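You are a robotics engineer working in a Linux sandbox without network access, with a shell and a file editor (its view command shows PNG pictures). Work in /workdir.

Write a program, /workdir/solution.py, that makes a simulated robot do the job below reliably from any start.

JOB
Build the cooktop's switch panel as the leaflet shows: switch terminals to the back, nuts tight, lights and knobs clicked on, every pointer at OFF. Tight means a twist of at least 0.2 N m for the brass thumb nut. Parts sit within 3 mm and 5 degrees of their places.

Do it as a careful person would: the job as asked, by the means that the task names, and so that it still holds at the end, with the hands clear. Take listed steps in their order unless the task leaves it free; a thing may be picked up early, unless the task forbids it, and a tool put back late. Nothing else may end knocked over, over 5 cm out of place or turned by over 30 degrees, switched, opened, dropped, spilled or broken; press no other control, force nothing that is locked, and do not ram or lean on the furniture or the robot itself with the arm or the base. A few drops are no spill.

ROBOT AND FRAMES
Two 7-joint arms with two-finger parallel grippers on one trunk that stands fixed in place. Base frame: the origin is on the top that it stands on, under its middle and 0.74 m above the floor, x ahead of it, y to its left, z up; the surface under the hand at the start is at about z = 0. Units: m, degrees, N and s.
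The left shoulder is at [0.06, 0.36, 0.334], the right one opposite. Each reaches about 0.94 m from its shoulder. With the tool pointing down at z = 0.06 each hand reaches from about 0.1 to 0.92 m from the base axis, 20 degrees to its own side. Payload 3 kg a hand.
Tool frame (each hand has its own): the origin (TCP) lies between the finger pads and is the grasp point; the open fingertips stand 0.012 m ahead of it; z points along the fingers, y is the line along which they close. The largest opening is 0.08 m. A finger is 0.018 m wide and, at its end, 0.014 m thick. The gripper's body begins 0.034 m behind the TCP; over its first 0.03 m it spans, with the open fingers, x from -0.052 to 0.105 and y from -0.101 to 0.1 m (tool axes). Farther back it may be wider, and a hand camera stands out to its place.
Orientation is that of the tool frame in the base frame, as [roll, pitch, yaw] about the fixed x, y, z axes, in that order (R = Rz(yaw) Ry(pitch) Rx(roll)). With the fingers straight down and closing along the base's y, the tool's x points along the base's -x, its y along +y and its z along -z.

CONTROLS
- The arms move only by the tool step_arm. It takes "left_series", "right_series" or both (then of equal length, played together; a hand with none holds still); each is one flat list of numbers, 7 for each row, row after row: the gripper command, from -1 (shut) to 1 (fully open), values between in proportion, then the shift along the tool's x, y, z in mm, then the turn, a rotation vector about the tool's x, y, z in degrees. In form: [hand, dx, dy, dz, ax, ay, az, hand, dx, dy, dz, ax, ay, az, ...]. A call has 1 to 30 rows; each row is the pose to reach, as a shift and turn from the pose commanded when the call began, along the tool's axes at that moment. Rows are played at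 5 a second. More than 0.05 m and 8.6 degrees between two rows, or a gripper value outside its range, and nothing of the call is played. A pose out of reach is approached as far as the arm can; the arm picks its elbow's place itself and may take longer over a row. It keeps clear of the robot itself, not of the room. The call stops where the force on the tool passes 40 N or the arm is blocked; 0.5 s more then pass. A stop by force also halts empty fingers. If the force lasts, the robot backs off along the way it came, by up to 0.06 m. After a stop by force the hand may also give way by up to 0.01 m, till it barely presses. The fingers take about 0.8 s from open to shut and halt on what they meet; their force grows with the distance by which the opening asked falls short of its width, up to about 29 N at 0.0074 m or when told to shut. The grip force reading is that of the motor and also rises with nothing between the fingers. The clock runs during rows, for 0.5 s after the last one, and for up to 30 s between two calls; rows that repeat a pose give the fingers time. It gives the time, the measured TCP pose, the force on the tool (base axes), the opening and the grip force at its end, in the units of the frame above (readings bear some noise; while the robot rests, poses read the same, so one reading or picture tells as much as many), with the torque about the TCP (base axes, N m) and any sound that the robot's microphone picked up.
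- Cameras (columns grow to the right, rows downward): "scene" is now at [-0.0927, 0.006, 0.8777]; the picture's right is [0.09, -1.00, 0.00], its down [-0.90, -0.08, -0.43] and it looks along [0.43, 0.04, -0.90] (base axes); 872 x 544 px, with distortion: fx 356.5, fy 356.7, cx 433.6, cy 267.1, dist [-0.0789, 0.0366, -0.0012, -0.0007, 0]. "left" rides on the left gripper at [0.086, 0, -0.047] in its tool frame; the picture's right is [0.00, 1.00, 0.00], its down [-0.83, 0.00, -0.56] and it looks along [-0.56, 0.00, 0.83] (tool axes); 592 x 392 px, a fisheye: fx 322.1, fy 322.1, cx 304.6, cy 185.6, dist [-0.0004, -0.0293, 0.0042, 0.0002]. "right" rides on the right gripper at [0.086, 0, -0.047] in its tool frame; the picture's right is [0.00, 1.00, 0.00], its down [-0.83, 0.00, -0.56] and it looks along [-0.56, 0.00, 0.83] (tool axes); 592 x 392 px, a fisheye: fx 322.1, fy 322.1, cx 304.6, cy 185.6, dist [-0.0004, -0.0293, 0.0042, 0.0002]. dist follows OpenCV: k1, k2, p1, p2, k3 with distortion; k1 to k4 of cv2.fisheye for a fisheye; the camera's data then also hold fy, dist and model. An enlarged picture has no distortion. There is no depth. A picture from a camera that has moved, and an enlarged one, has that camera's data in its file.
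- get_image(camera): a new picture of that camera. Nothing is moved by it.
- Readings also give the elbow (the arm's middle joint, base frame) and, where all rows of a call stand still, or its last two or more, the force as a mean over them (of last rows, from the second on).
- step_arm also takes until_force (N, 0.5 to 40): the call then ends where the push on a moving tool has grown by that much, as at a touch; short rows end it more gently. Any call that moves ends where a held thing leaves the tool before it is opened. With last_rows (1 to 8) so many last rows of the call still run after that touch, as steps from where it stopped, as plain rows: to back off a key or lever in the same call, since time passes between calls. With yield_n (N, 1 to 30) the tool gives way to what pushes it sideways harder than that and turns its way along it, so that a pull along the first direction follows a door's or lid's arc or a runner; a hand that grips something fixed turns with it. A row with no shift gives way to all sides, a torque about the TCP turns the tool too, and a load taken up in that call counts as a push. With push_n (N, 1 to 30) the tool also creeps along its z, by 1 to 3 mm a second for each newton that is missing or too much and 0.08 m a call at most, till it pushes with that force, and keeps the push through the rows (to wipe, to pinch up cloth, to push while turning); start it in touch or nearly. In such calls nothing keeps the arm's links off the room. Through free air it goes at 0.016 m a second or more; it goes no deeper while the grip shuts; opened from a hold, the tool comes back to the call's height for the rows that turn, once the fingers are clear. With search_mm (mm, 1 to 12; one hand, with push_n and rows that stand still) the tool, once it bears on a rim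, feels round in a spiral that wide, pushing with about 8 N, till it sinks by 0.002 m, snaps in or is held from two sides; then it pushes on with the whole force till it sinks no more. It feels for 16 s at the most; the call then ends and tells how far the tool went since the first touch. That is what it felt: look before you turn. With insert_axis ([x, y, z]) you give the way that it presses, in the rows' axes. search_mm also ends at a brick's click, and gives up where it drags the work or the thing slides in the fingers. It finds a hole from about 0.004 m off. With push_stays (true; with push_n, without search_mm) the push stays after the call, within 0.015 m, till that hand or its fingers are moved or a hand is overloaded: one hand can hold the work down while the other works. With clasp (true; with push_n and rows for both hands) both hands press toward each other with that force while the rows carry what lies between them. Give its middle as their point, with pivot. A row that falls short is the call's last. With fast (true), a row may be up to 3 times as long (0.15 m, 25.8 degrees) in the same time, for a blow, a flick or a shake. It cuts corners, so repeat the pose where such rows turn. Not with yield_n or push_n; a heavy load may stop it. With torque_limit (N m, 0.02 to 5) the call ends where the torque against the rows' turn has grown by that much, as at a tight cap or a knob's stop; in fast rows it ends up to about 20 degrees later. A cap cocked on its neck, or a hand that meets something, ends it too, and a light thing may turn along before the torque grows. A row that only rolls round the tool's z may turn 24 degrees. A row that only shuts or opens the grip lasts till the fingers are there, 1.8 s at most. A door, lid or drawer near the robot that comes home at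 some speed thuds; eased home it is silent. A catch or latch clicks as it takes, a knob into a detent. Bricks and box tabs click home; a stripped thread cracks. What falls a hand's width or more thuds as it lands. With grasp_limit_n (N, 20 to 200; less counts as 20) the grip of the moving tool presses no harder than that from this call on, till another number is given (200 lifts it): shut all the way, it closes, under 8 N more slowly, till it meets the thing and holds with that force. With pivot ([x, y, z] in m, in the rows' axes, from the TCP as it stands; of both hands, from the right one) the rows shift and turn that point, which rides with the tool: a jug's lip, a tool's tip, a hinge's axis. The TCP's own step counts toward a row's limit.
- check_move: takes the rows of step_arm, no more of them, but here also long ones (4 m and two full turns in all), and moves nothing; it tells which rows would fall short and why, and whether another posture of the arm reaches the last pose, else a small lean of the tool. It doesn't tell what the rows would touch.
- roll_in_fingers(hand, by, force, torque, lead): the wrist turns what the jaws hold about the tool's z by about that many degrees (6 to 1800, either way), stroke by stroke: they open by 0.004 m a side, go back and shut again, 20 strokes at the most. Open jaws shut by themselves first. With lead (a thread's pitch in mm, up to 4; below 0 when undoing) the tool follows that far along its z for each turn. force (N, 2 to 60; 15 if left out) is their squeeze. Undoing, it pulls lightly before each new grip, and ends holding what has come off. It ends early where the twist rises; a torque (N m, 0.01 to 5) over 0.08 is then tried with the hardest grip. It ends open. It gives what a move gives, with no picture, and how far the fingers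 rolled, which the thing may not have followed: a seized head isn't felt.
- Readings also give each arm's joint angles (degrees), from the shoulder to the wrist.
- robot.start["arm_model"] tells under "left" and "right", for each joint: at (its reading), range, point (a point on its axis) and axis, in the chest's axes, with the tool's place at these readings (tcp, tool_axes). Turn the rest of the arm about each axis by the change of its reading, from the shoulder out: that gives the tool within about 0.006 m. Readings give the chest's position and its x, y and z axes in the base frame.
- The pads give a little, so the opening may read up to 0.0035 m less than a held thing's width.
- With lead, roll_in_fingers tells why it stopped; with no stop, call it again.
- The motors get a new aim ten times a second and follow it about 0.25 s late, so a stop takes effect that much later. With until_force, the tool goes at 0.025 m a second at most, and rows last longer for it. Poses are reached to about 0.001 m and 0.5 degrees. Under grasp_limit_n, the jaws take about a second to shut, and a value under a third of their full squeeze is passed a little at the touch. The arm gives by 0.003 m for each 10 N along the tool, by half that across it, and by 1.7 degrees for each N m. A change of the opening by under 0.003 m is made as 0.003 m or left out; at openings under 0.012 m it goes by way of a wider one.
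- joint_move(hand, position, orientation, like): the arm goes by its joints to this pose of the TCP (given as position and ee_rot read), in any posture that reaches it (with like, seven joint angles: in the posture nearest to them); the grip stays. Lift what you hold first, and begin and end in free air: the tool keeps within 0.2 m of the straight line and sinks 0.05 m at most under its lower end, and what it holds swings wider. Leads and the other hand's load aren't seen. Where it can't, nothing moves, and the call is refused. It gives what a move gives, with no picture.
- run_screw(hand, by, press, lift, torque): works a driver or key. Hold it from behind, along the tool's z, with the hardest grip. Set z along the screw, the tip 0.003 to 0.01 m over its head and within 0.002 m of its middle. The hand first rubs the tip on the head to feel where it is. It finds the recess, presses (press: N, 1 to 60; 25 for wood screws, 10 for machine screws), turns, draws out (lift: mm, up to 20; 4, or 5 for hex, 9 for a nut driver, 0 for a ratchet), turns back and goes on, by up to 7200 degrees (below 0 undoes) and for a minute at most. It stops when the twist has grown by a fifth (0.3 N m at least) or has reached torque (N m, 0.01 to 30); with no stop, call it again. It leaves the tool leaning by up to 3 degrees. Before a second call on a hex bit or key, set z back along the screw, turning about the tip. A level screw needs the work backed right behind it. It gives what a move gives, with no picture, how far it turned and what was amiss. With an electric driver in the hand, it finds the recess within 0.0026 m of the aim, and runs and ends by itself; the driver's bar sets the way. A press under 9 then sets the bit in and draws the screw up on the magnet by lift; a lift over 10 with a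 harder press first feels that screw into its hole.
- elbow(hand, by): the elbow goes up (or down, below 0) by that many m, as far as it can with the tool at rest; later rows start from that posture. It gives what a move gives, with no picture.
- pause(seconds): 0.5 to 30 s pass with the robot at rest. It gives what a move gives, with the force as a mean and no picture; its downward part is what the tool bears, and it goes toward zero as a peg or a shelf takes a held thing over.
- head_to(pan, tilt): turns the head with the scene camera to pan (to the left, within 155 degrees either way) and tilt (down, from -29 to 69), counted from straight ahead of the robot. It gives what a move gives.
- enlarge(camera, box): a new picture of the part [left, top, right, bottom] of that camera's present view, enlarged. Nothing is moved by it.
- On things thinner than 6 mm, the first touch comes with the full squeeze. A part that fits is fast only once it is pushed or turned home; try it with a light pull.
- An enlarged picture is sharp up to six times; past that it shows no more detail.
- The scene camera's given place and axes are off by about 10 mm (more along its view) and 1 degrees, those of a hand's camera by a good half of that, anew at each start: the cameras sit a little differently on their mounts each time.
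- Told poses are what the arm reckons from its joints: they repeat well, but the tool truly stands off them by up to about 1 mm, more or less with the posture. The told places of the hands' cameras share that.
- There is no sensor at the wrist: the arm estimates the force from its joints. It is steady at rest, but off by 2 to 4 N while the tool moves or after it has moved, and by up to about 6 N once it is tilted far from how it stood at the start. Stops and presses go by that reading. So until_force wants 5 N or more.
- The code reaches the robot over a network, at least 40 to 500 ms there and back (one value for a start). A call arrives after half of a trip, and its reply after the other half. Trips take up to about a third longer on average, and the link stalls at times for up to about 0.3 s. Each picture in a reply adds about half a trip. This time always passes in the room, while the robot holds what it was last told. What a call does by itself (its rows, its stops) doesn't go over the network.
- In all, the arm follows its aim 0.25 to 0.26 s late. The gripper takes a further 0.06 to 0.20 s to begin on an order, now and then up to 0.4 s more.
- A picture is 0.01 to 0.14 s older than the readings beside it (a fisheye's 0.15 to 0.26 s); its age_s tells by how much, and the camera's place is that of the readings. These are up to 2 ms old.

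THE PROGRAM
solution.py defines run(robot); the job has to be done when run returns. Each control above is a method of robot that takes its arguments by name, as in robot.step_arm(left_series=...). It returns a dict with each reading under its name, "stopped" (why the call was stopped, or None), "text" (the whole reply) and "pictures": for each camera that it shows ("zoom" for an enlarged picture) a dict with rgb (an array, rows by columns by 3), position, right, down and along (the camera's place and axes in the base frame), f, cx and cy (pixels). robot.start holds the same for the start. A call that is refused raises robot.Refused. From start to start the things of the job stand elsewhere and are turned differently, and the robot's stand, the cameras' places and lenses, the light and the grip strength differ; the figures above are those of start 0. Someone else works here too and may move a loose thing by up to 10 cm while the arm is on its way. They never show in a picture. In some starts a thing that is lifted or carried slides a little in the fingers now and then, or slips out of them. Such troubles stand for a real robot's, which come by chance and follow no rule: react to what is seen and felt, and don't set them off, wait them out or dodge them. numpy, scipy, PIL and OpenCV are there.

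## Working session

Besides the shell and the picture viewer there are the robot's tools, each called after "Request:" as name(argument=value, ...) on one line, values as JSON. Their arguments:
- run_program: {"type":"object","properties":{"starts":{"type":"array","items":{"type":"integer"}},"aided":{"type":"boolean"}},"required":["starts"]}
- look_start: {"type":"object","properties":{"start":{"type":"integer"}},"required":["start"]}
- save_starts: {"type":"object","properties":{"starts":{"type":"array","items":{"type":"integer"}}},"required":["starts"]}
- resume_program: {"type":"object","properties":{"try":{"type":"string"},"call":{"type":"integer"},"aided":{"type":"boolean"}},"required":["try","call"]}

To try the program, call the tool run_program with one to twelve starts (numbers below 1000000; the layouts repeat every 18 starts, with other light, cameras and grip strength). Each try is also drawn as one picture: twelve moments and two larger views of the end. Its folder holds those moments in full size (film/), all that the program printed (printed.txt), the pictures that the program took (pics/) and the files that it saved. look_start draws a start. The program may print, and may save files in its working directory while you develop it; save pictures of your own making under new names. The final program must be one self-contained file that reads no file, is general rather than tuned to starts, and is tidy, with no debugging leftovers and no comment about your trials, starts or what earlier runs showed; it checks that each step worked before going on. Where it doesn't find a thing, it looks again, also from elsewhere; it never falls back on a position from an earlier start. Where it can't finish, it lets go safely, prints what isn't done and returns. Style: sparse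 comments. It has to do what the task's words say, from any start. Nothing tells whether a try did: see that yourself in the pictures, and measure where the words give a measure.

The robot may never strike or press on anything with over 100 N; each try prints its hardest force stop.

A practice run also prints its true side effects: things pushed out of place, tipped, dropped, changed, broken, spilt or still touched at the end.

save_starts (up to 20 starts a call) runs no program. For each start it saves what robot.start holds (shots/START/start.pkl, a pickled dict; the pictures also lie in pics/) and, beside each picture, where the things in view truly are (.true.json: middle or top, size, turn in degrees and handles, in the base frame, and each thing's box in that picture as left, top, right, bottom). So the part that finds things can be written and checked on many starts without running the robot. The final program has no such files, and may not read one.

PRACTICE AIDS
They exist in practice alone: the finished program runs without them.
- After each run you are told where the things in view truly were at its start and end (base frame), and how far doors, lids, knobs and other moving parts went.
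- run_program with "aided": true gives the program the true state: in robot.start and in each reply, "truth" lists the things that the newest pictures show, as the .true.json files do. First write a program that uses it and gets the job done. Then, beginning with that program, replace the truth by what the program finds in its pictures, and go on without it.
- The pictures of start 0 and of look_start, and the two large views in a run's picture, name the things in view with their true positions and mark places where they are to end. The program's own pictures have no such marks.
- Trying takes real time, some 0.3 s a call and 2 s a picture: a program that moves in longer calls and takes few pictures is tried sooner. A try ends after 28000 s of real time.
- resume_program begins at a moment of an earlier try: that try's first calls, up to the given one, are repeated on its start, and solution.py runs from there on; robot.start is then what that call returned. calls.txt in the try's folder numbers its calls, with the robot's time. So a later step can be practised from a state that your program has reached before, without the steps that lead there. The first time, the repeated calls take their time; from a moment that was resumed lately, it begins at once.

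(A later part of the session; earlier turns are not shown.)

```bash
cd /workdir; ls; wc -l dev/*.py
```

```text
dev
dev_old4
pics
runs
shots
solution.py
start0
    51 dev/ba0.py
    24 dev/ba1.py
    27 dev/body.py
    12 dev/build.py
   428 dev/core.py
    17 dev/ex.py
    50 dev/geo.py
   512 dev/job.py
    34 dev/kin.py
    10 dev/lg.py
    67 dev/lib0.py
    40 dev/m.py
    74 dev/mech.py
    17 dev/mont.py
    14 dev/ov.py
   255 dev/parts.py
   175 dev/plan.py
     4 dev/rep.py
    12 dev/show.py
   410 dev/sight.py
    11 dev/t_core.py
    37 dev/t_find.py
    21 dev/t_guard.py
    33 dev/t_guard2.py
    41 dev/t_guard3.py
    11 dev/t_map.py
    44 dev/t_plan.py
    17 dev/t_scenecal.py
    10 dev/tl.py
    19 dev/tri.py
    20 dev/tru.py
   195 dev/view.py
   114 dev/wrap.py
    23 dev/x_guard.py
  2829 total
```

```bash
cd /workdir/dev; cat core.py parts.py
```

```text
"""Builds the cooktop's switch panel.

Lengths are in mm, angles in degrees, poses 4x4 matrices in the base frame.
A part's frame has x to its back, y to its left and z up.
"""
import contextlib
import functools
import itertools

import cv2
import numpy as np
from numpy.linalg import inv, norm
from scipy.optimize import least_squares
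from scipy.spatial import cKDTree
from scipy.spatial.transform import Rotation


class Trouble(Exception):
    """A step did not work."""


class Refusal(Trouble):
    """A move cannot be made."""


# ---------------------------------------------------------------- geometry

def spin(axis, angle):
    a = np.radians(angle)
    k = "xyz".index(axis)
    i, j = (k + 1) % 3, (k + 2) % 3
    m = np.zeros(np.shape(a) + (3, 3))
    m[..., k, k] = 1
    m[..., i, i] = m[..., j, j] = np.cos(a)
    m[..., j, i] = np.sin(a)
    m[..., i, j] = -np.sin(a)
    return m


def pose_of(position, axes):
    pose = np.eye(4)
    pose[:3, :3], pose[:3, 3] = axes, position
    return pose


def shift(x=0.0, y=0.0, z=0.0):
    return pose_of((x, y, z), np.eye(3))


def turn(axis, angle):
    return pose_of((0, 0, 0), spin(axis, angle))


def twist(v):
    return pose_of(v[:3], Rotation.from_rotvec(v[3:], degrees=True).as_matrix())


def untwist(pose):
    return np.r_[pose[:3, 3], Rotation.from_matrix(pose[:3, :3]).as_rotvec(degrees=True)]


def apart(a, b):
    v = untwist(inv(a) @ b)
    return norm(v[:3]), norm(v[3:])


def between(a, b, count):
    v = untwist(inv(a) @ b)
    return [a @ twist(v * (i + 1) / count) for i in range(count)]


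def carry(pose, points):
    return np.asarray(points, float) @ pose[:3, :3].T + pose[:3, 3]


def heading(v):
    return np.degrees(np.arctan2(v[1], v[0]))


def lattice(xs, ys, zs, step=8):
    ticks = [np.linspace(a, b, int(np.ceil((b - a) / step)) + 1) for a, b in (xs, ys, zs)]
    return np.stack(np.meshgrid(*ticks), -1).reshape(-1, 3)


def circle(radius, z, x=0.0, y=0.0, count=24):
    a = np.linspace(0, 2 * np.pi, count, endpoint=False)
    return np.stack([x + radius * np.cos(a), y + radius * np.sin(a), z + 0 * a], 1)


def tilt(pose):
    return np.degrees(np.arccos(np.clip(pose[2, 2], -1, 1)))


def ramp(values, low, high):
    return np.clip((values - low) / (high - low), 0, 1)


def best_of(score, centre, spread, count=600, rounds=4, narrowing=0.4, enough=-np.inf):
    """Random search for the highest score, narrowing round by round."""
    random = np.random.default_rng(0)
    for i in range(rounds):
        trials = centre + np.multiply(spread, narrowing ** i) * random.uniform(-1, 1, (count, len(centre)))
        trials[0] = centre
        values = score(trials)
        centre = trials[values.argmax()]
        if values.max() < enough:
            break
    return centre, values.max()


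DOWN = np.diag([-1.0, 1, -1, 1])


# -------------------------------------------------------------------- arms

def beads(link, a, b, radius, count, guard=8):
    return [(link, *p, radius, radius + guard) for p in np.linspace(a, b, count)]


LIMITS = np.array([[-164, 164], [-99, 99], [-164, 164], [6, 174], [-164, 164], [-33, 179], [-209, 119]])
UPPER_ARM, FOREARM, WRIST = np.array([[82.5, 0, 316], [-82.5, 0, 384], [-88, 0, 207]])

# Balls that fill an arm: link, centre in the link's frame, radius, and radius as the robot's own guard sees it.
BODY = np.array(
    beads(0, (0, 0, -310), (0, 0, -200), 76, 4, 20) + beads(0, (-70, -22, -300), (-70, 22, -300), 80, 2)
    + beads(1, (0, 0, -160), (0, -70, 0), 60, 5)
    + beads(2, (0, 70, 0), (0, 0, 170), 60, 5) + beads(2, (0, 0, 0), (0, 0, 80), 60, 2)
    + beads(3, (-82, 0, -110), (0, 55, 0), 60, 4) + beads(4, (0, -55, 0), (-82, 0, 110), 60, 4)
    + beads(5, (0, 0, -230), (0, 40, -170), 57, 2) + beads(5, (0, 75, -140), (0, 85, -50), 35, 3)
    + beads(5, (0, 30, 0), (0, 70, 0), 55, 2, 2)
    + beads(6, (0, 0, 0), (-88, 0, -30), 55, 3) + beads(6, (-88, 0, 20), (-88, 0, 65), 47, 2)
    + beads(7, (0, -66, -122), (0, 66, -122), 30, 3) + beads(7, (0, -72, -68), (0, 72, -68), 34, 5)
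    + beads(7, (-43, -14, -55), (-43, 14, -55), 14, 2, 7) + beads(7, (50, 0, -85), (91, 0, -68), 22, 2, 3)
    + beads(7, (0, -42, 0), (0, 42, 0), 13, 4, 6))


def hand_boxes(opening):
    """The hand as boxes in the tool frame: lower and upper corners, and the margin to keep."""
    y = opening / 2
    boxes = [(-9, y, -8, 9, y + 14, 12, 1.5), (-10, y + 2, -34, 10, y + 24, -8, 1),
             (-9, -y - 14, -8, 9, -y, 12, 1.5), (-10, -y - 24, -34, 10, -y - 2, -8, 1),
             (-23, -90, -50, 21, 90, -34.5, 2), (-18, -100, -50, 18, 100, -38, 2), (-33, -102, -100, 33, 102, -46, 3),
             (-52, -26, -100, -30, 26, -46, 3), (30, -8, -100, 80, 8, -62, 3), (75, -14, -75, 104, 14, -46, 3)]
    boxes = np.array(boxes)
    return boxes[:, :3], boxes[:, 3:6], boxes[:, 6]


def hand_height(pose, opening):
    """How far the hand's lowest corner is over the bench."""
    low, high, _ = hand_boxes(opening)
    return pose[2, 3] + np.minimum(low * pose[2, :3], high * pose[2, :3]).sum(1).min()


class Arm:
    def __init__(self, side, reply):
        self.side = side
        self.outward = 1 if side == "left" else -1
        self.shoulder = np.array([60, 360 * self.outward, 334.3])
        self.sense = np.array([-self.outward, 1] * 3 + [-self.outward])
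        self.body = BODY
        self.read(reply)
        self.aim, self.opening, self.parking, self.retreat = self.pose, 80, None, []

    def read(self, reply):
        def get(name):
            return np.array(reply[f"{self.side}_{name}"], float)

        self.joints, self.gap = get("joint angles"), get("finger_gap") * 1000
        self.pose = pose_of(get("position") * 1000,
                            Rotation.from_euler("xyz", get("ee_rot"), degrees=True).as_matrix())

    def bear(self, points):
        """Counts these points (tool frame) as part of the hand."""
        self.body = np.vstack([BODY] + [np.r_[7, p, 4, 4] for p in points])

    def links(self, joints):
        q = np.asarray(joints, float) * self.sense
        axes = [spin("z", 0 * q[..., 0])]
        for i, axis in enumerate("zyzyzyz"):
            axes.append(axes[-1] @ spin(axis, q[..., i]))
        shoulder = self.shoulder + 0 * q[..., :3]
        elbow = shoulder + axes[3] @ UPPER_ARM
        wrist = elbow + axes[4] @ FOREARM
        origins = [shoulder] * 3 + [elbow] * 2 + [wrist] * 2 + [wrist + axes[6] @ WRIST]
        return np.stack(origins, -2), np.stack(axes, -3)

    def tool(self, joints):
        origins, axes = self.links(joints)
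        return pose_of(origins[7], axes[7])

    def lowest(self, pose):
        hand = self.body[self.body[:, 0] == 7]
        return (carry(pose, hand[:, 1:4])[:, 2] - hand[:, 4]).min()

    def balls(self, joints):
        origins, axes = self.links(joints)
        link = self.body[:, 0].astype(int)
        return origins[..., link, :] + (axes[..., link, :, :] @ self.body[:, 1:4, None])[..., 0]

    def solve(self, pose):
        """All postures that reach a pose, in steps of the last joint."""
        q7 = np.arange(LIMITS[6, 0] + 3, LIMITS[6, 1] - 2, 2.5) * self.sense[6]
        r6 = pose[:3, :3] @ spin("z", -q7)
        v6 = np.einsum("nji,nj->ni", r6, self.shoulder - pose[:3, 3] + r6 @ WRIST)
        a, b = norm(UPPER_ARM), norm(FOREARM)
        found = []
        with np.errstate(invalid="ignore"):
            q4 = np.degrees(np.arccos(((v6 ** 2).sum(1) - a * a - b * b) / (2 * a * b))
                            + np.arctan2(UPPER_ARM[0], UPPER_ARM[2]) - np.arctan2(FOREARM[0], FOREARM[2]))
            v4 = -FOREARM - spin("y", -q4) @ UPPER_ARM
            for s, t in itertools.product((1, -1), repeat=2):
                q6 = np.degrees(s * np.arccos(v4[:, 2] / np.hypot(v6[:, 0], v6[:, 2]))
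                                - np.arctan2(v6[:, 0], v6[:, 2]))
                q5 = heading(v4.T) - heading(np.einsum("nij,nj->in", spin("y", q6), v6))
                r3 = r6 @ spin("y", -q6) @ spin("z", -q5) @ spin("y", -q4)
                q1, q3 = heading(t * r3[:, :, 2].T), heading(t * r3[:, 2].T * [[-1], [1], [0]])
                q = np.stack([q1, t * np.degrees(np.arccos(r3[:, 2, 2])), q3, q4, q5, q6], 1)
                found.append(np.c_[(q + 180) % 360 - 180, q7] * self.sense)
        found = np.vstack(found)
        return found[((found > LIMITS[:, 0] + 1.5) & (found < LIMITS[:, 1] - 1.5)).all(1)]


def strain(joints):
    """How awkward postures are."""
    room = np.minimum(joints - LIMITS[:, 0], LIMITS[:, 1] - joints)
    return (np.maximum(np.array([15, 15, 15, 8, 15, 10, 20]) - room, 0).sum(1) * 3
            + abs(joints) @ [0.05, 0, 0.25, 0, 0.3, 0, 0] + np.maximum(80 - joints[:, 3], 0))


def gaps(a, a_radii, b, b_radii):
    d = (a ** 2).sum(-1)[..., :, None] + (b ** 2).sum(-1)[..., None, :] - 2 * a @ np.swapaxes(b, -1, -2)
    return (np.sqrt(np.maximum(d, 0)) - a_radii[:, None] - b_radii).min((-1, -2))


# ------------------------------------------------------------------ motion

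POLE = np.array(beads(0, (0, 0, 0), (-93, 0, 880), 26, 30) + beads(0, (0, 0, 10), (0, 0, 30), 46, 2)
                + beads(0, (0, 0, 103), (68, 0, 103), 16, 5))
TRUNK = np.array(beads(0, (0, 0, 0), (0, 0, 300), 8, 12) + beads(0, (0, 0, 334), (0, 0, 334), 40, 1))
TRAVEL_FLOOR = 82


class Motion:
    """Moves the arms, clear of each other and of the known surroundings."""

    def __init__(self, robot):
        self.robot = robot
        self.arms = [Arm(side, robot.start) for side in ("left", "right")]
        self.walls = cKDTree([[0, 0, -1000]])
        self.random = np.random.default_rng(0)
        self.stopped, self.verdict, self.snapped, self.barred = "", "", False, []

    def other(self, arm):
        return self.arms[arm is self.arms[0]]

    def call(self, control, **args):
        try:
            reply = getattr(self.robot, control)(**args)
        except self.robot.Refused as refusal:
            raise Refusal(f"{control} was refused: {refusal}") from None
        if "left_position" in reply:
            for arm in self.arms:
                arm.read(reply)
        self.stopped = reply.get("stopped") or ""
        if "left the tool" in self.stopped:
            for arm in self.arms:
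                arm.aim = arm.pose
            raise Trouble("a part slipped out of the fingers")
        self.snapped |= "snap" in reply["text"].partition("heard:")[2]
        return reply

    def slack(self, arm, joints, floor=None, beside=None, reaching=False):
        """The clearance of each posture, less the margins; a reaching hand is checked elsewhere."""
        other = self.other(arm)
        at, link, radii, guard = arm.balls(joints), arm.body[:, 0], arm.body[:, 4], arm.body[:, 5]
        inner, outer, moving, hand = link <= 2, link >= 5, link >= 2, link == 7
        low, exposed = at[..., 2] - radii, moving & ~(hand & reaching)
        extra = 0 if floor is None else 8
        slack = [gaps(at[:, outer], guard[outer], at[:, inner], guard[inner]) - 2 - extra,
                 gaps(at[:, moving], guard[moving], other.balls(other.joints if beside is None else beside),
                      other.body[:, 5]) - (2 if reaching else 36) - extra,
                 gaps(at[:, moving], radii[moving], POLE[:, 1:4], POLE[:, 4]) - 12 - extra,
                 gaps(at[:, moving], guard[moving], TRUNK[:, 1:4], TRUNK[:, 4]) - 2 - extra,
                 (self.walls.query(at[:, exposed], distance_upper_bound=130)[0] - radii[exposed]).min(1) - 14 - extra,
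                 low[:, moving & ~hand].min(1) - 45]
        if floor is not None:
            slack.append(low[:, moving].min(1) - floor)
        return np.min(slack, 0)

    def postures(self, arm, poses, beside=None):
        """The cost and first posture of the easiest way to follow poses; None if there is none."""
        costs = last = None
        for pose in poses[::-1]:
            joints = arm.solve(pose)
            cost = strain(joints)
            if last is not None and len(joints):
                change = abs(joints[:, None] - last).max(2)
                cost += (costs + 0.5 * change + np.where(change > 45, np.inf, 0)).min(1)
            best = [i for i in np.argsort(cost)[:70] if np.isfinite(cost[i])]
            if not best:
                return None
            slack = self.slack(arm, joints[best], beside=beside, reaching=pose is not poses[0])
            if slack.max() < 0:
                return None
            last, costs = joints[best][slack >= 0], (cost[best] + 2 * np.maximum(15 - slack, 0))[slack >= 0]
        costs = costs / len(poses) + 0.05 * abs(last - arm.joints).max(1)
        for way in self.barred:
            length, angle = apart(way.poses[-1], poses[-1])
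            if way.arm is arm and length < 40:
                alike = abs(last - way.joints) < 15
                costs += 30 * alike[:, :6].all(1) + np.where(alike.all(1) & (length < 8), np.inf, 0)
                costs += way.penalty if max(length, angle) < 4 else 0
        return (costs.min(), last[costs.argmin()]) if np.isfinite(costs.min()) else None

    def route(self, arm, goal):
        ends = np.array([arm.joints, goal])
        excused = np.minimum(self.slack(arm, ends, TRAVEL_FLOOR), 0) - 2

        def free(a, b):
            joints = np.linspace(a, b, int(abs(a - b).max() / 2.5) + 2)
            least = np.minimum((excused + 0.4 * abs(joints[:, None] - ends).max(2)).min(1), 0)
            return (self.slack(arm, joints, TRAVEL_FLOOR) >= least).all()

        if free(*ends):
            return [goal]
        trees = [[[ends[0]]], [[ends[1]]]]
        for i in range(1500):
            via = ends[0] + self.random.choice([0, 1, self.random.random()]) * (ends[1] - ends[0])
            via += self.random.normal([0, -8, 0, -12, 0, 10, 0], 6 + i / 12)
            via = np.clip(via, LIMITS[:, 0] + 6, LIMITS[:, 1] - 6)
            if arm.tool(via)[2, 3] > 500 + i / 3 or self.slack(arm, via[None], TRAVEL_FLOOR)[0] < 10:
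                continue
            joined = []
            for tree in trees:
                path = min(tree, key=lambda p: norm(p[-1] - via))
                if free(path[-1], via):
                    tree.append(path + [via])
                    joined.append(path)
            if len(joined) == 2:
                path, short = joined[0] + [via] + joined[1][::-1], [0]
                while short[-1] < len(path) - 1:
                    k = short[-1]
                    short.append(next(j for j in range(len(path) - 1, k, -1) if j == k + 1 or free(path[k], path[j])))
                return [path[k] for k in short[1:]]
        raise Refusal(f"no clear way for the {arm.side} arm")

    def swing(self, arm, goal, pose=None, depth=0):
        """One joint move, halved while it is refused or the tool would stray from the straight line."""
        way = arm.links(np.linspace(arm.joints, goal, 21))[0][:, 7]
        stray = norm(way - np.linspace(way[0], way[-1], 21), axis=1).max()
        pose = arm.tool(goal) if pose is None else pose
        reply = None
< truncated lines 353-381 >
...tempt and len(routes) == 1):
                    raise

    def series(self, arm, poses):
        rows = np.array([np.r_[arm.opening / 40 - 1, untwist(inv(arm.aim) @ pose)] for pose in poses])
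        for last, row in zip(rows[:, 4:], rows[1:, 4:]):
            if norm(row - last) > 200:
                row *= 1 - 360 / norm(row)
        return {f"{arm.side}_series": rows.ravel().tolist()}

    def reachable(self, arm, poses):
        self.verdict = self.call("check_move", **self.series(arm, poses))["text"]
        return "fall short" not in self.verdict

    def glide(self, arm, *goals, speed=120, **options):
        """Straight moves through the goals; True if the last one was reached."""
        poses = [arm.aim]
        for goal in goals:
            length, angle = apart(poses[-1], goal)
            poses += between(poses[-1], goal, int(max(length * 5, angle * 15) / speed) + 1)
        for i in range(1, len(poses), 30):
            rows = poses[i:i + 30]
            reply = self.call("step_arm", **self.series(arm, rows), **options)
            length, angle = apart(arm.pose, rows[-1])
            if reply["stopped"] or length > 3 or angle > 2.5:
                arm.aim = arm.pose
                return False
            arm.aim = rows[-1]
        return True

    def grip(self, arm, opening):
        if opening != arm.opening:
            arm.opening = opening
            self.call("step_arm", **self.series(arm, [arm.aim]))

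    def withdraw(self, arm):
        """Takes the hand back the way it came, up to where it can travel."""
        points, arm.retreat = [pose[:3, 3] for pose in arm.retreat], []
        if points:
            points[0] = np.r_[arm.aim[:2, 3], max(points[0][2], arm.aim[2, 3])]
            self.glide(arm, *[pose_of(point, arm.aim[:3, :3]) for point in points], speed=100)
        if arm.lowest(arm.aim) < TRAVEL_FLOOR:
            self.glide(arm, shift(z=TRAVEL_FLOOR + 8 - arm.lowest(arm.aim)) @ arm.aim, speed=100)

    def press(self, arm, force, rows=3, **options):
        reply = self.call("step_arm", **self.series(arm, [arm.aim] * rows), push_n=force, **options)
        arm.aim = arm.pose
        return reply["text"]
from core import *


# ------------------------------------------------------------------- parts

class Solid:
    """A convex prism; without height it is a marking."""

    def __init__(self, corners, low, top, pose=np.eye(4)):
        self.corners, self.low, self.top, self.pose = np.array(corners, float), low, top, pose
        self.sides = np.roll(self.corners, -1, 0) - self.corners
        self.normals = self.sides[:, ::-1] * [1, -1] / norm(self.sides, axis=1)[:, None]

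    def moved(self, pose):
        return Solid(self.corners, self.low, self.top, pose @ self.pose)

    def rim(self, step, trim=0.0):
        """Points along the outline, and the side that each lies on."""
        lengths = norm(self.sides, axis=1)
        counts = np.clip(np.round(lengths / step), 1, 60).astype(int)
        side = np.repeat(np.arange(len(counts)), counts)
        share = np.concatenate([(np.arange(n) + 0.5) / n for n in counts])
        share = 0.5 + (share - 0.5) * np.maximum(1 - 2 * trim / lengths[side], 0)
        return self.corners[side] + share[:, None] * self.sides[side], side

    def vertices(self):
        return carry(self.pose, np.vstack([raised(self.corners, z) for z in (self.low, self.top)]))

    def cloud(self):
        rim = self.corners[::2] if len(self.corners) > 4 else np.vstack([self.corners, self.rim(9)[0]])
        middle = rim.mean(0)
        rings = np.linspace(1, 0, int(np.ptp(rim, axis=0).min() / 20) + 1, endpoint=False)
        points = [raised(middle + share * (rim - middle), self.top) for share in rings[1:]]
        points += [raised(rim, z) for z in np.linspace(self.top, self.low, int((self.top - self.low + 6) / 10) + 1)]
        return carry(self.pose, np.vstack(points))

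    def filling(self):
        points = self.cloud()
        inward = points.mean(0) - points
        return np.vstack([points + np.clip(inward, -1.5, 1.5), (points + 0.5 * inward)[::2]])

    def edges(self, eye):
        """Points on the edges that face an eye, and their directions."""
        eye = carry(inv(self.pose), eye)
        facing = ((eye[:2] - self.corners) * self.normals).sum(1) > 0
        rim, side = self.rim(2, 1.5)
        ways = raised(self.normals[side, ::-1] * [-1, 1], 0)
        points = [raised(rim, self.top)]
        if self.top - self.low > 2:
            heights = np.arange(self.low + 1.5, self.top - 1, 1.5)
            upright = [np.r_[c, z] for c in self.corners[facing != np.roll(facing, 1)] for z in heights]
            points += [raised(rim, self.low), np.reshape(upright, (-1, 3))]
            ways = np.vstack([ways, ways, np.tile([0, 0, 1], (len(upright), 1))])
        return carry(self.pose, np.vstack(points)), ways @ self.pose[:3, :3].T

    def hides(self, eye, points, grown=-0.15):
        back = inv(self.pose)
        eye, points = carry(back, eye), carry(back, points)
        normals = np.vstack([raised(self.normals, 0), [[0, 0, 1], [0, 0, -1]]])
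        limits = np.r_[(self.normals * self.corners).sum(1), self.top, -self.low] + grown
        rate = (points - eye) @ normals.T + 1e-9
        reach = (limits - normals @ eye) / rate
        enter, leave = np.where(rate < 0, reach, 0).max(1), np.where(rate > 0, reach, 1).min(1)
        return enter < np.minimum(leave, 1)


def raised(points, z):
    return np.c_[points[:, :2], np.full(len(points), z)]


def box(xs, ys, zs):
    return Solid([(xs[0], ys[0]), (xs[1], ys[0]), (xs[1], ys[1]), (xs[0], ys[1])], *zs)


def drum(radius, zs, x=0.0, y=0.0):
    return Solid(circle(radius * 1.005, 0, x, y, 32)[:, :2], *zs)


def discs(radii, z, x=0.0, y=0.0, count=12):
    return np.vstack([circle(radius, z, x, y, count) for radius in radii])


def around(xs, ys, step):
    return raised(box(xs, ys, (0, 0)).rim(step)[0], 0)


def area(xs, ys, z, step):
    return lattice(xs, ys, (z, z), step)


class Grasp:
    """The pads' lowest bumps at a pinch: a level frame whose y is the line along which the fingers close.

    fits: the part can be mounted from this grasp; aside: how far one finger draws the part over as they close.
    """

    def __init__(self, pinch, width, fits, lean, offset, room, cost, aside=0):
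        self.pinch, self.width, self.fits, self.opening = pinch, width, fits, width + room + 2 * abs(aside)
        self.cost = cost + abs(lean) + 3 * abs(offset) + 2 * (16 - room) + 3 * abs(aside)
        self.pose = pinch @ shift(offset, aside) @ leaning(lean)
        self.held = shift(y=aside) @ inv(self.pose)


@functools.cache
def leaning(lean):
    return DOWN @ turn("y", lean) @ shift(5.5 * np.sign(lean), 0, -8.4)


def holds(point, width, fits, yaws, leans=(0,), offsets=(0,), cost=0):
    aside = min((73 - width) / 2, 20)
    gaps_ = [(16, 0), (7, 0)] + ([] if fits else [(7, aside), (7, -aside)])
    return [Grasp(pinch, width, fits, lean, offset, room, cost, side)
            for pinch in (shift(*point) @ turn("z", yaw) for yaw in yaws)
            for lean, offset, (room, side) in itertools.product(leans, offsets, gaps_)]


class Kind:
    """A sort of part as it rests, with its frame under its middle.

    looks: patches of (colour, weight, points) by which it is found; the first is the most striking.
    body: the frame by which it is mounted.
    """

    def __init__(self, name, solids, looks=(), grasps=(), symmetric=False, body=np.eye(4)):
        self.name, self.solids, self.looks, self.symmetric, self.body = name, solids, looks, symmetric, body
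        self.grasps = sorted(grasps, key=lambda grasp: grasp.cost)
        self.cloud = np.vstack([solid.cloud() for solid in solids if solid.top > solid.low])
        low, high = self.cloud.min(0), self.cloud.max(0)
        self.middle, self.half, self.height = (low + high)[:2] / 2, (high - low)[:2] / 2, high[2]
        self.centre = (low + high) / 2

    def unrest(self, pose):
        """How far a pose is tipped from the way that the part rests on the bench."""
        return abs(tilt(pose @ self.body) - 90 * (self.name == "light"))


ANY_YAW, FINE_YAW = range(0, 360, 30), range(0, 360, 15)
BOTH_WAYS, ACROSS = (0, 180), (90, 270)
LEANS, STEEP = (0, -15, 15, -25, 30, -35, 45), (50, 55)
SEATS, POSTS, LAMPS = (99, 33, -33, -99), (152, -152), {"red": 66, "orange": -66}
TERMINALS = (-13.5, -4.5, 4.5, 13.5)

SWITCH = Kind(
    "switch",
    [box((-22, 22), (-20, 20), (0, 23.6)), box((-19, 19), (-17, 17), (24, 25.6)), drum(4.8, (25.6, 31)),
     drum(3, (32, 51))] + [box((22, 31), (y - 3, y + 3), (16.9, 17.7)) for y in TERMINALS],
    [("grey", 1, np.vstack([around((-16, 16), (-14, 14), 4), around((-11, 11), (-10, 10), 5)]) + [0, 0, 25.6]),
     ("solid", 1, around((-20.5, 20.5), (-18.5, 18.5), 4) + [0, 0, 24]),
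     ("bench", 1.5, np.vstack([area((-25, -25), (-20, 20), 0, 5), area((-22, 22), (-23, -23), 0, 5),
                               area((-22, 22), (23, 23), 0, 5)])),
     ("brass", 0.1, np.array([(x, y, 17.7) for x in (26, 28, 30) for y in TERMINALS]))],
    holds((0, 0, 15), 40, True, BOTH_WAYS, LEANS) + holds((0, 0, 40), 6, False, ANY_YAW, LEANS + (55, 70))
    + holds((0, 0, 6), 44, False, ACROSS))
PLATE = Kind(
    "plate",
    [box((-29, 29), (-170, 170), (0, 3))] + [drum(5.7, (3, 3), 0, y) for y in SEATS]
    + [drum(3.5, (3, 3), 0, y) for y in POSTS] + [drum(r, (3, 3), 17, y) for y in LAMPS.values() for r in (4.2, 9)],
    [("red", 0.3, discs([8], 3, 17, 66)), ("grey", 2, around((-25, 25), (-165, 165), 16) + [0, 0, 3]),
     ("bench", 2, around((-34, 34), (-176, 176), 16))],
    [grasp for z in (-3.5, 1.5, 4.4) for grasp in holds((0, 0, z), 58, True, ACROSS, offsets=(0, -8, 8, -16, 16))])
NUT = Kind(
    "nut", [drum(12.4, (4, 15)), drum(7, (0, 4)), drum(3.3, (15, 15))],
    [("brass", 1, discs([6.5, 10], 15)), ("bench", 1.5, discs([16], 0, count=24))],
    holds((0, 0, 7), 25, True, ANY_YAW) + holds((0, 0, 9), 25, False, FINE_YAW, LEANS[1:] + STEEP, (0, -5, 5)), True)
RING = Kind(
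    "ring", [drum(21, (0, 8.3)), drum(5.5, (9, 9))],
    [("black", 1.5, discs([9, 14, 18.5], 9)), ("bench", 1.5, discs([24.5], 0, count=24))],
    holds((0, 0, 5.6), 42, True, ANY_YAW)
    + holds((0, 0, 6.2), 42, False, FINE_YAW, LEANS[1:] + STEEP[:1], (0, -6, 6, -11, 11))
    + holds((0, 0, 8.2), 42, False, FINE_YAW, STEEP[1:], (0, -5, -9), cost=10), True)
KNOB = Kind(
    "knob", [drum(18.5, (0, 5.5)), box((-17.5, 17.5), (-5, 5), (8, 23.7)), box((4, 16), (-1.5, 1.5), (24, 24))],
    [("grey", 0.7, discs([9, 13, 16.5], 7)), ("bench", 1.5, discs([22], 0, count=24)),
     ("red", 0.4, area((6, 14), (0, 0), 24, 2)), ("grey", 0.3, area((-14, 1), (-2.5, 2.5), 24, 5))],
    holds((0, 0, 15), 10, True, BOTH_WAYS) + holds((0, 0, 16), 10, False, BOTH_WAYS, LEANS[1:] + STEEP, (0, -8, 8))
    + holds((0, 0, 15), 35, False, ACROSS, LEANS + STEEP) + holds((0, 0, 5), 37, False, ANY_YAW)
    + holds((0, 0, 6.2), 37, False, FINE_YAW, LEANS[1:] + STEEP[:1], (0, -6, 6), cost=40))
LIGHT = Kind(
    "light", [drum(6.5, (0, 10)), drum(4, (-13.5, 0))],
    [("lamp", 1.5, discs([1.5, 4.5], 10.5, count=8)), ("bench", 1.5, discs([10], 0))],
    holds((0, 0, 5.6), 13, True, ANY_YAW), True)
LYING = shift(5.25, 0, 6.5) @ turn("y", -90)
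LYING_LIGHT = Kind(
    "light", [solid.moved(LYING) for solid in LIGHT.solids],
    [("lamp", 1, area((-3.5, 3.5), (-4, 4), 8, 3)), ("grey", 0.7, area((8, 17), (-2, 2), 7, 3)),
     ("bench", 1, around((-9, 23), (-10, 10), 4))],
    holds((0, 0, 6.5), 13, True, [180], [46]) + holds((0, 0, 6.3), 13, False, BOTH_WAYS, LEANS)
    + holds((7, 0, 5.6), 25, False, (60, 90, 120, 240, 270, 300), LEANS)
    + holds((0, 0, 6.3), 16, False, (-25, 25, 155, 205), LEANS, cost=25), True, LYING)
PANEL = Kind(
    "panel",
    [box((-36, 36), (-175, 175), (13, 14.5))] + [box((-17, 17), (y - 17, y + 17), (15.3, 15.3)) for y in SEATS]
    + [box((-50, 50), (-194.5, 194.5), (10, 11.5))]
    + [solid for y in POSTS for solid in (drum(8.4, (14.5, 41.7), 0, y), drum(3, (41.7, 56.5), 0, y))],
    [("brown", 1, area((-12, 12), (87, 111), 15, 8)), ("brown", 1, area((-12, 12), (-45, -21), 15, 8)),
     ("grey", 2, around((-31, 31), (-170, 170), 16) + [0, 0, 14.5]),
     ("grey", 1, area((-28, 28), (168, 168), 14.5, 7)), ("grey", 1, area((-28, 28), (-168, -168), 14.5, 7)),
     ("wood", 2, around((-43, 43), (-185, 185), 16) + [0, 0, 11.5])])
HOLDER = Kind(
    "holder", [box((-18, 18), (-40, 40), (0, 20))] + [drum(5, (20, 20), 0, y) for y in (-22, 22)],
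    [("hole", 1, discs([2.5], 20, 0, 22, 6)), ("hole", 1, discs([2.5], 20, 0, -22, 6)),
     ("wood", 3, around((-14, 14), (-36, 36), 8) + [0, 0, 20])])
REST = Kind("plate rest", [box((-35, 35), (y - 6, y + 6), (0, 16)) for y in (-123, 123)]
            + [box((-8, 8), (-131, 131), (0, 10))])
SHEET = turn("y", 29 - 90)
LEAFLET = Kind(
    "leaflet", [box((0, 303), (-210, 210), (-1, 0)).moved(SHEET)],
    [("grey", 2, carry(SHEET, area((5, 125), (-204, 204), 0, 30))),
     ("wood", 2, area((-5, -5), (-200, 200), 0, 15)),
     ("wood", 1, np.vstack([carry(SHEET, area((0, 30), (y, y), 0, 10)) for y in (-217, 217)]))])


class Part:
    """fixed: it stays where it is; stray: it lies anyhow, after a fall."""

    def __init__(self, kind, pose, colour="", score=1.0, fixed=False, stray=False):
        self.kind, self.pose, self.colour, self.score, self.fixed, self.stray = kind, pose, colour, score, fixed, stray

    @property
    def spot(self):
        return self.pose[:2, 3]

    @property
    def name(self):
        return f"{self.colour} {self.kind.name}".strip()

    @property
    def solids(self):
        return [solid.moved(self.pose) for solid in self.kind.solids]

    @property
    def cloud(self):
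        return carry(self.pose, self.kind.cloud)

    def pinches(self):
        """Level frames at which a stray part can be pinched, with their widths and costs."""
        for pinch, width in {g.pinch.tobytes(): (self.pose @ g.pinch, g.width) for g in self.kind.grasps}.values():
            y = pinch[:3, 1]
            if abs(y[2]) < 0.45:
                x = np.cross(y, (0, 0, 1)) / norm(y[:2])
                cost = 100 * abs(y[2]) + 5 * norm((pinch - self.pose)[:2, 3]) / np.sqrt(width)
                yield pose_of(pinch[:3, 3], np.c_[x, y, np.cross(x, y)]), width, cost
        for yaw in range(0, 360, 15):
            pinch = shift(*self.solids[0].vertices().mean(0)) @ turn("z", yaw)
            x, y, z = carry(inv(pinch), self.cloud).T
            y = y[(abs(x) < 12) & (z > -5)]
            if np.ptp(y) < 63:
                yield pinch @ shift(0, (y.min() + y.max()) / 2), np.ptp(y), 150

    def grasps(self):
        if not self.stray:
            return self.kind.grasps
        return [Grasp(inv(self.pose) @ shift(z=lift) @ pinch, width, False, lean, 0, room, cost + 5 * lift)
                for pinch, width, cost in self.pinches()
                for lift, lean, room in itertools.product((0, 3), (*LEANS, 55), (16, 8))]
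```

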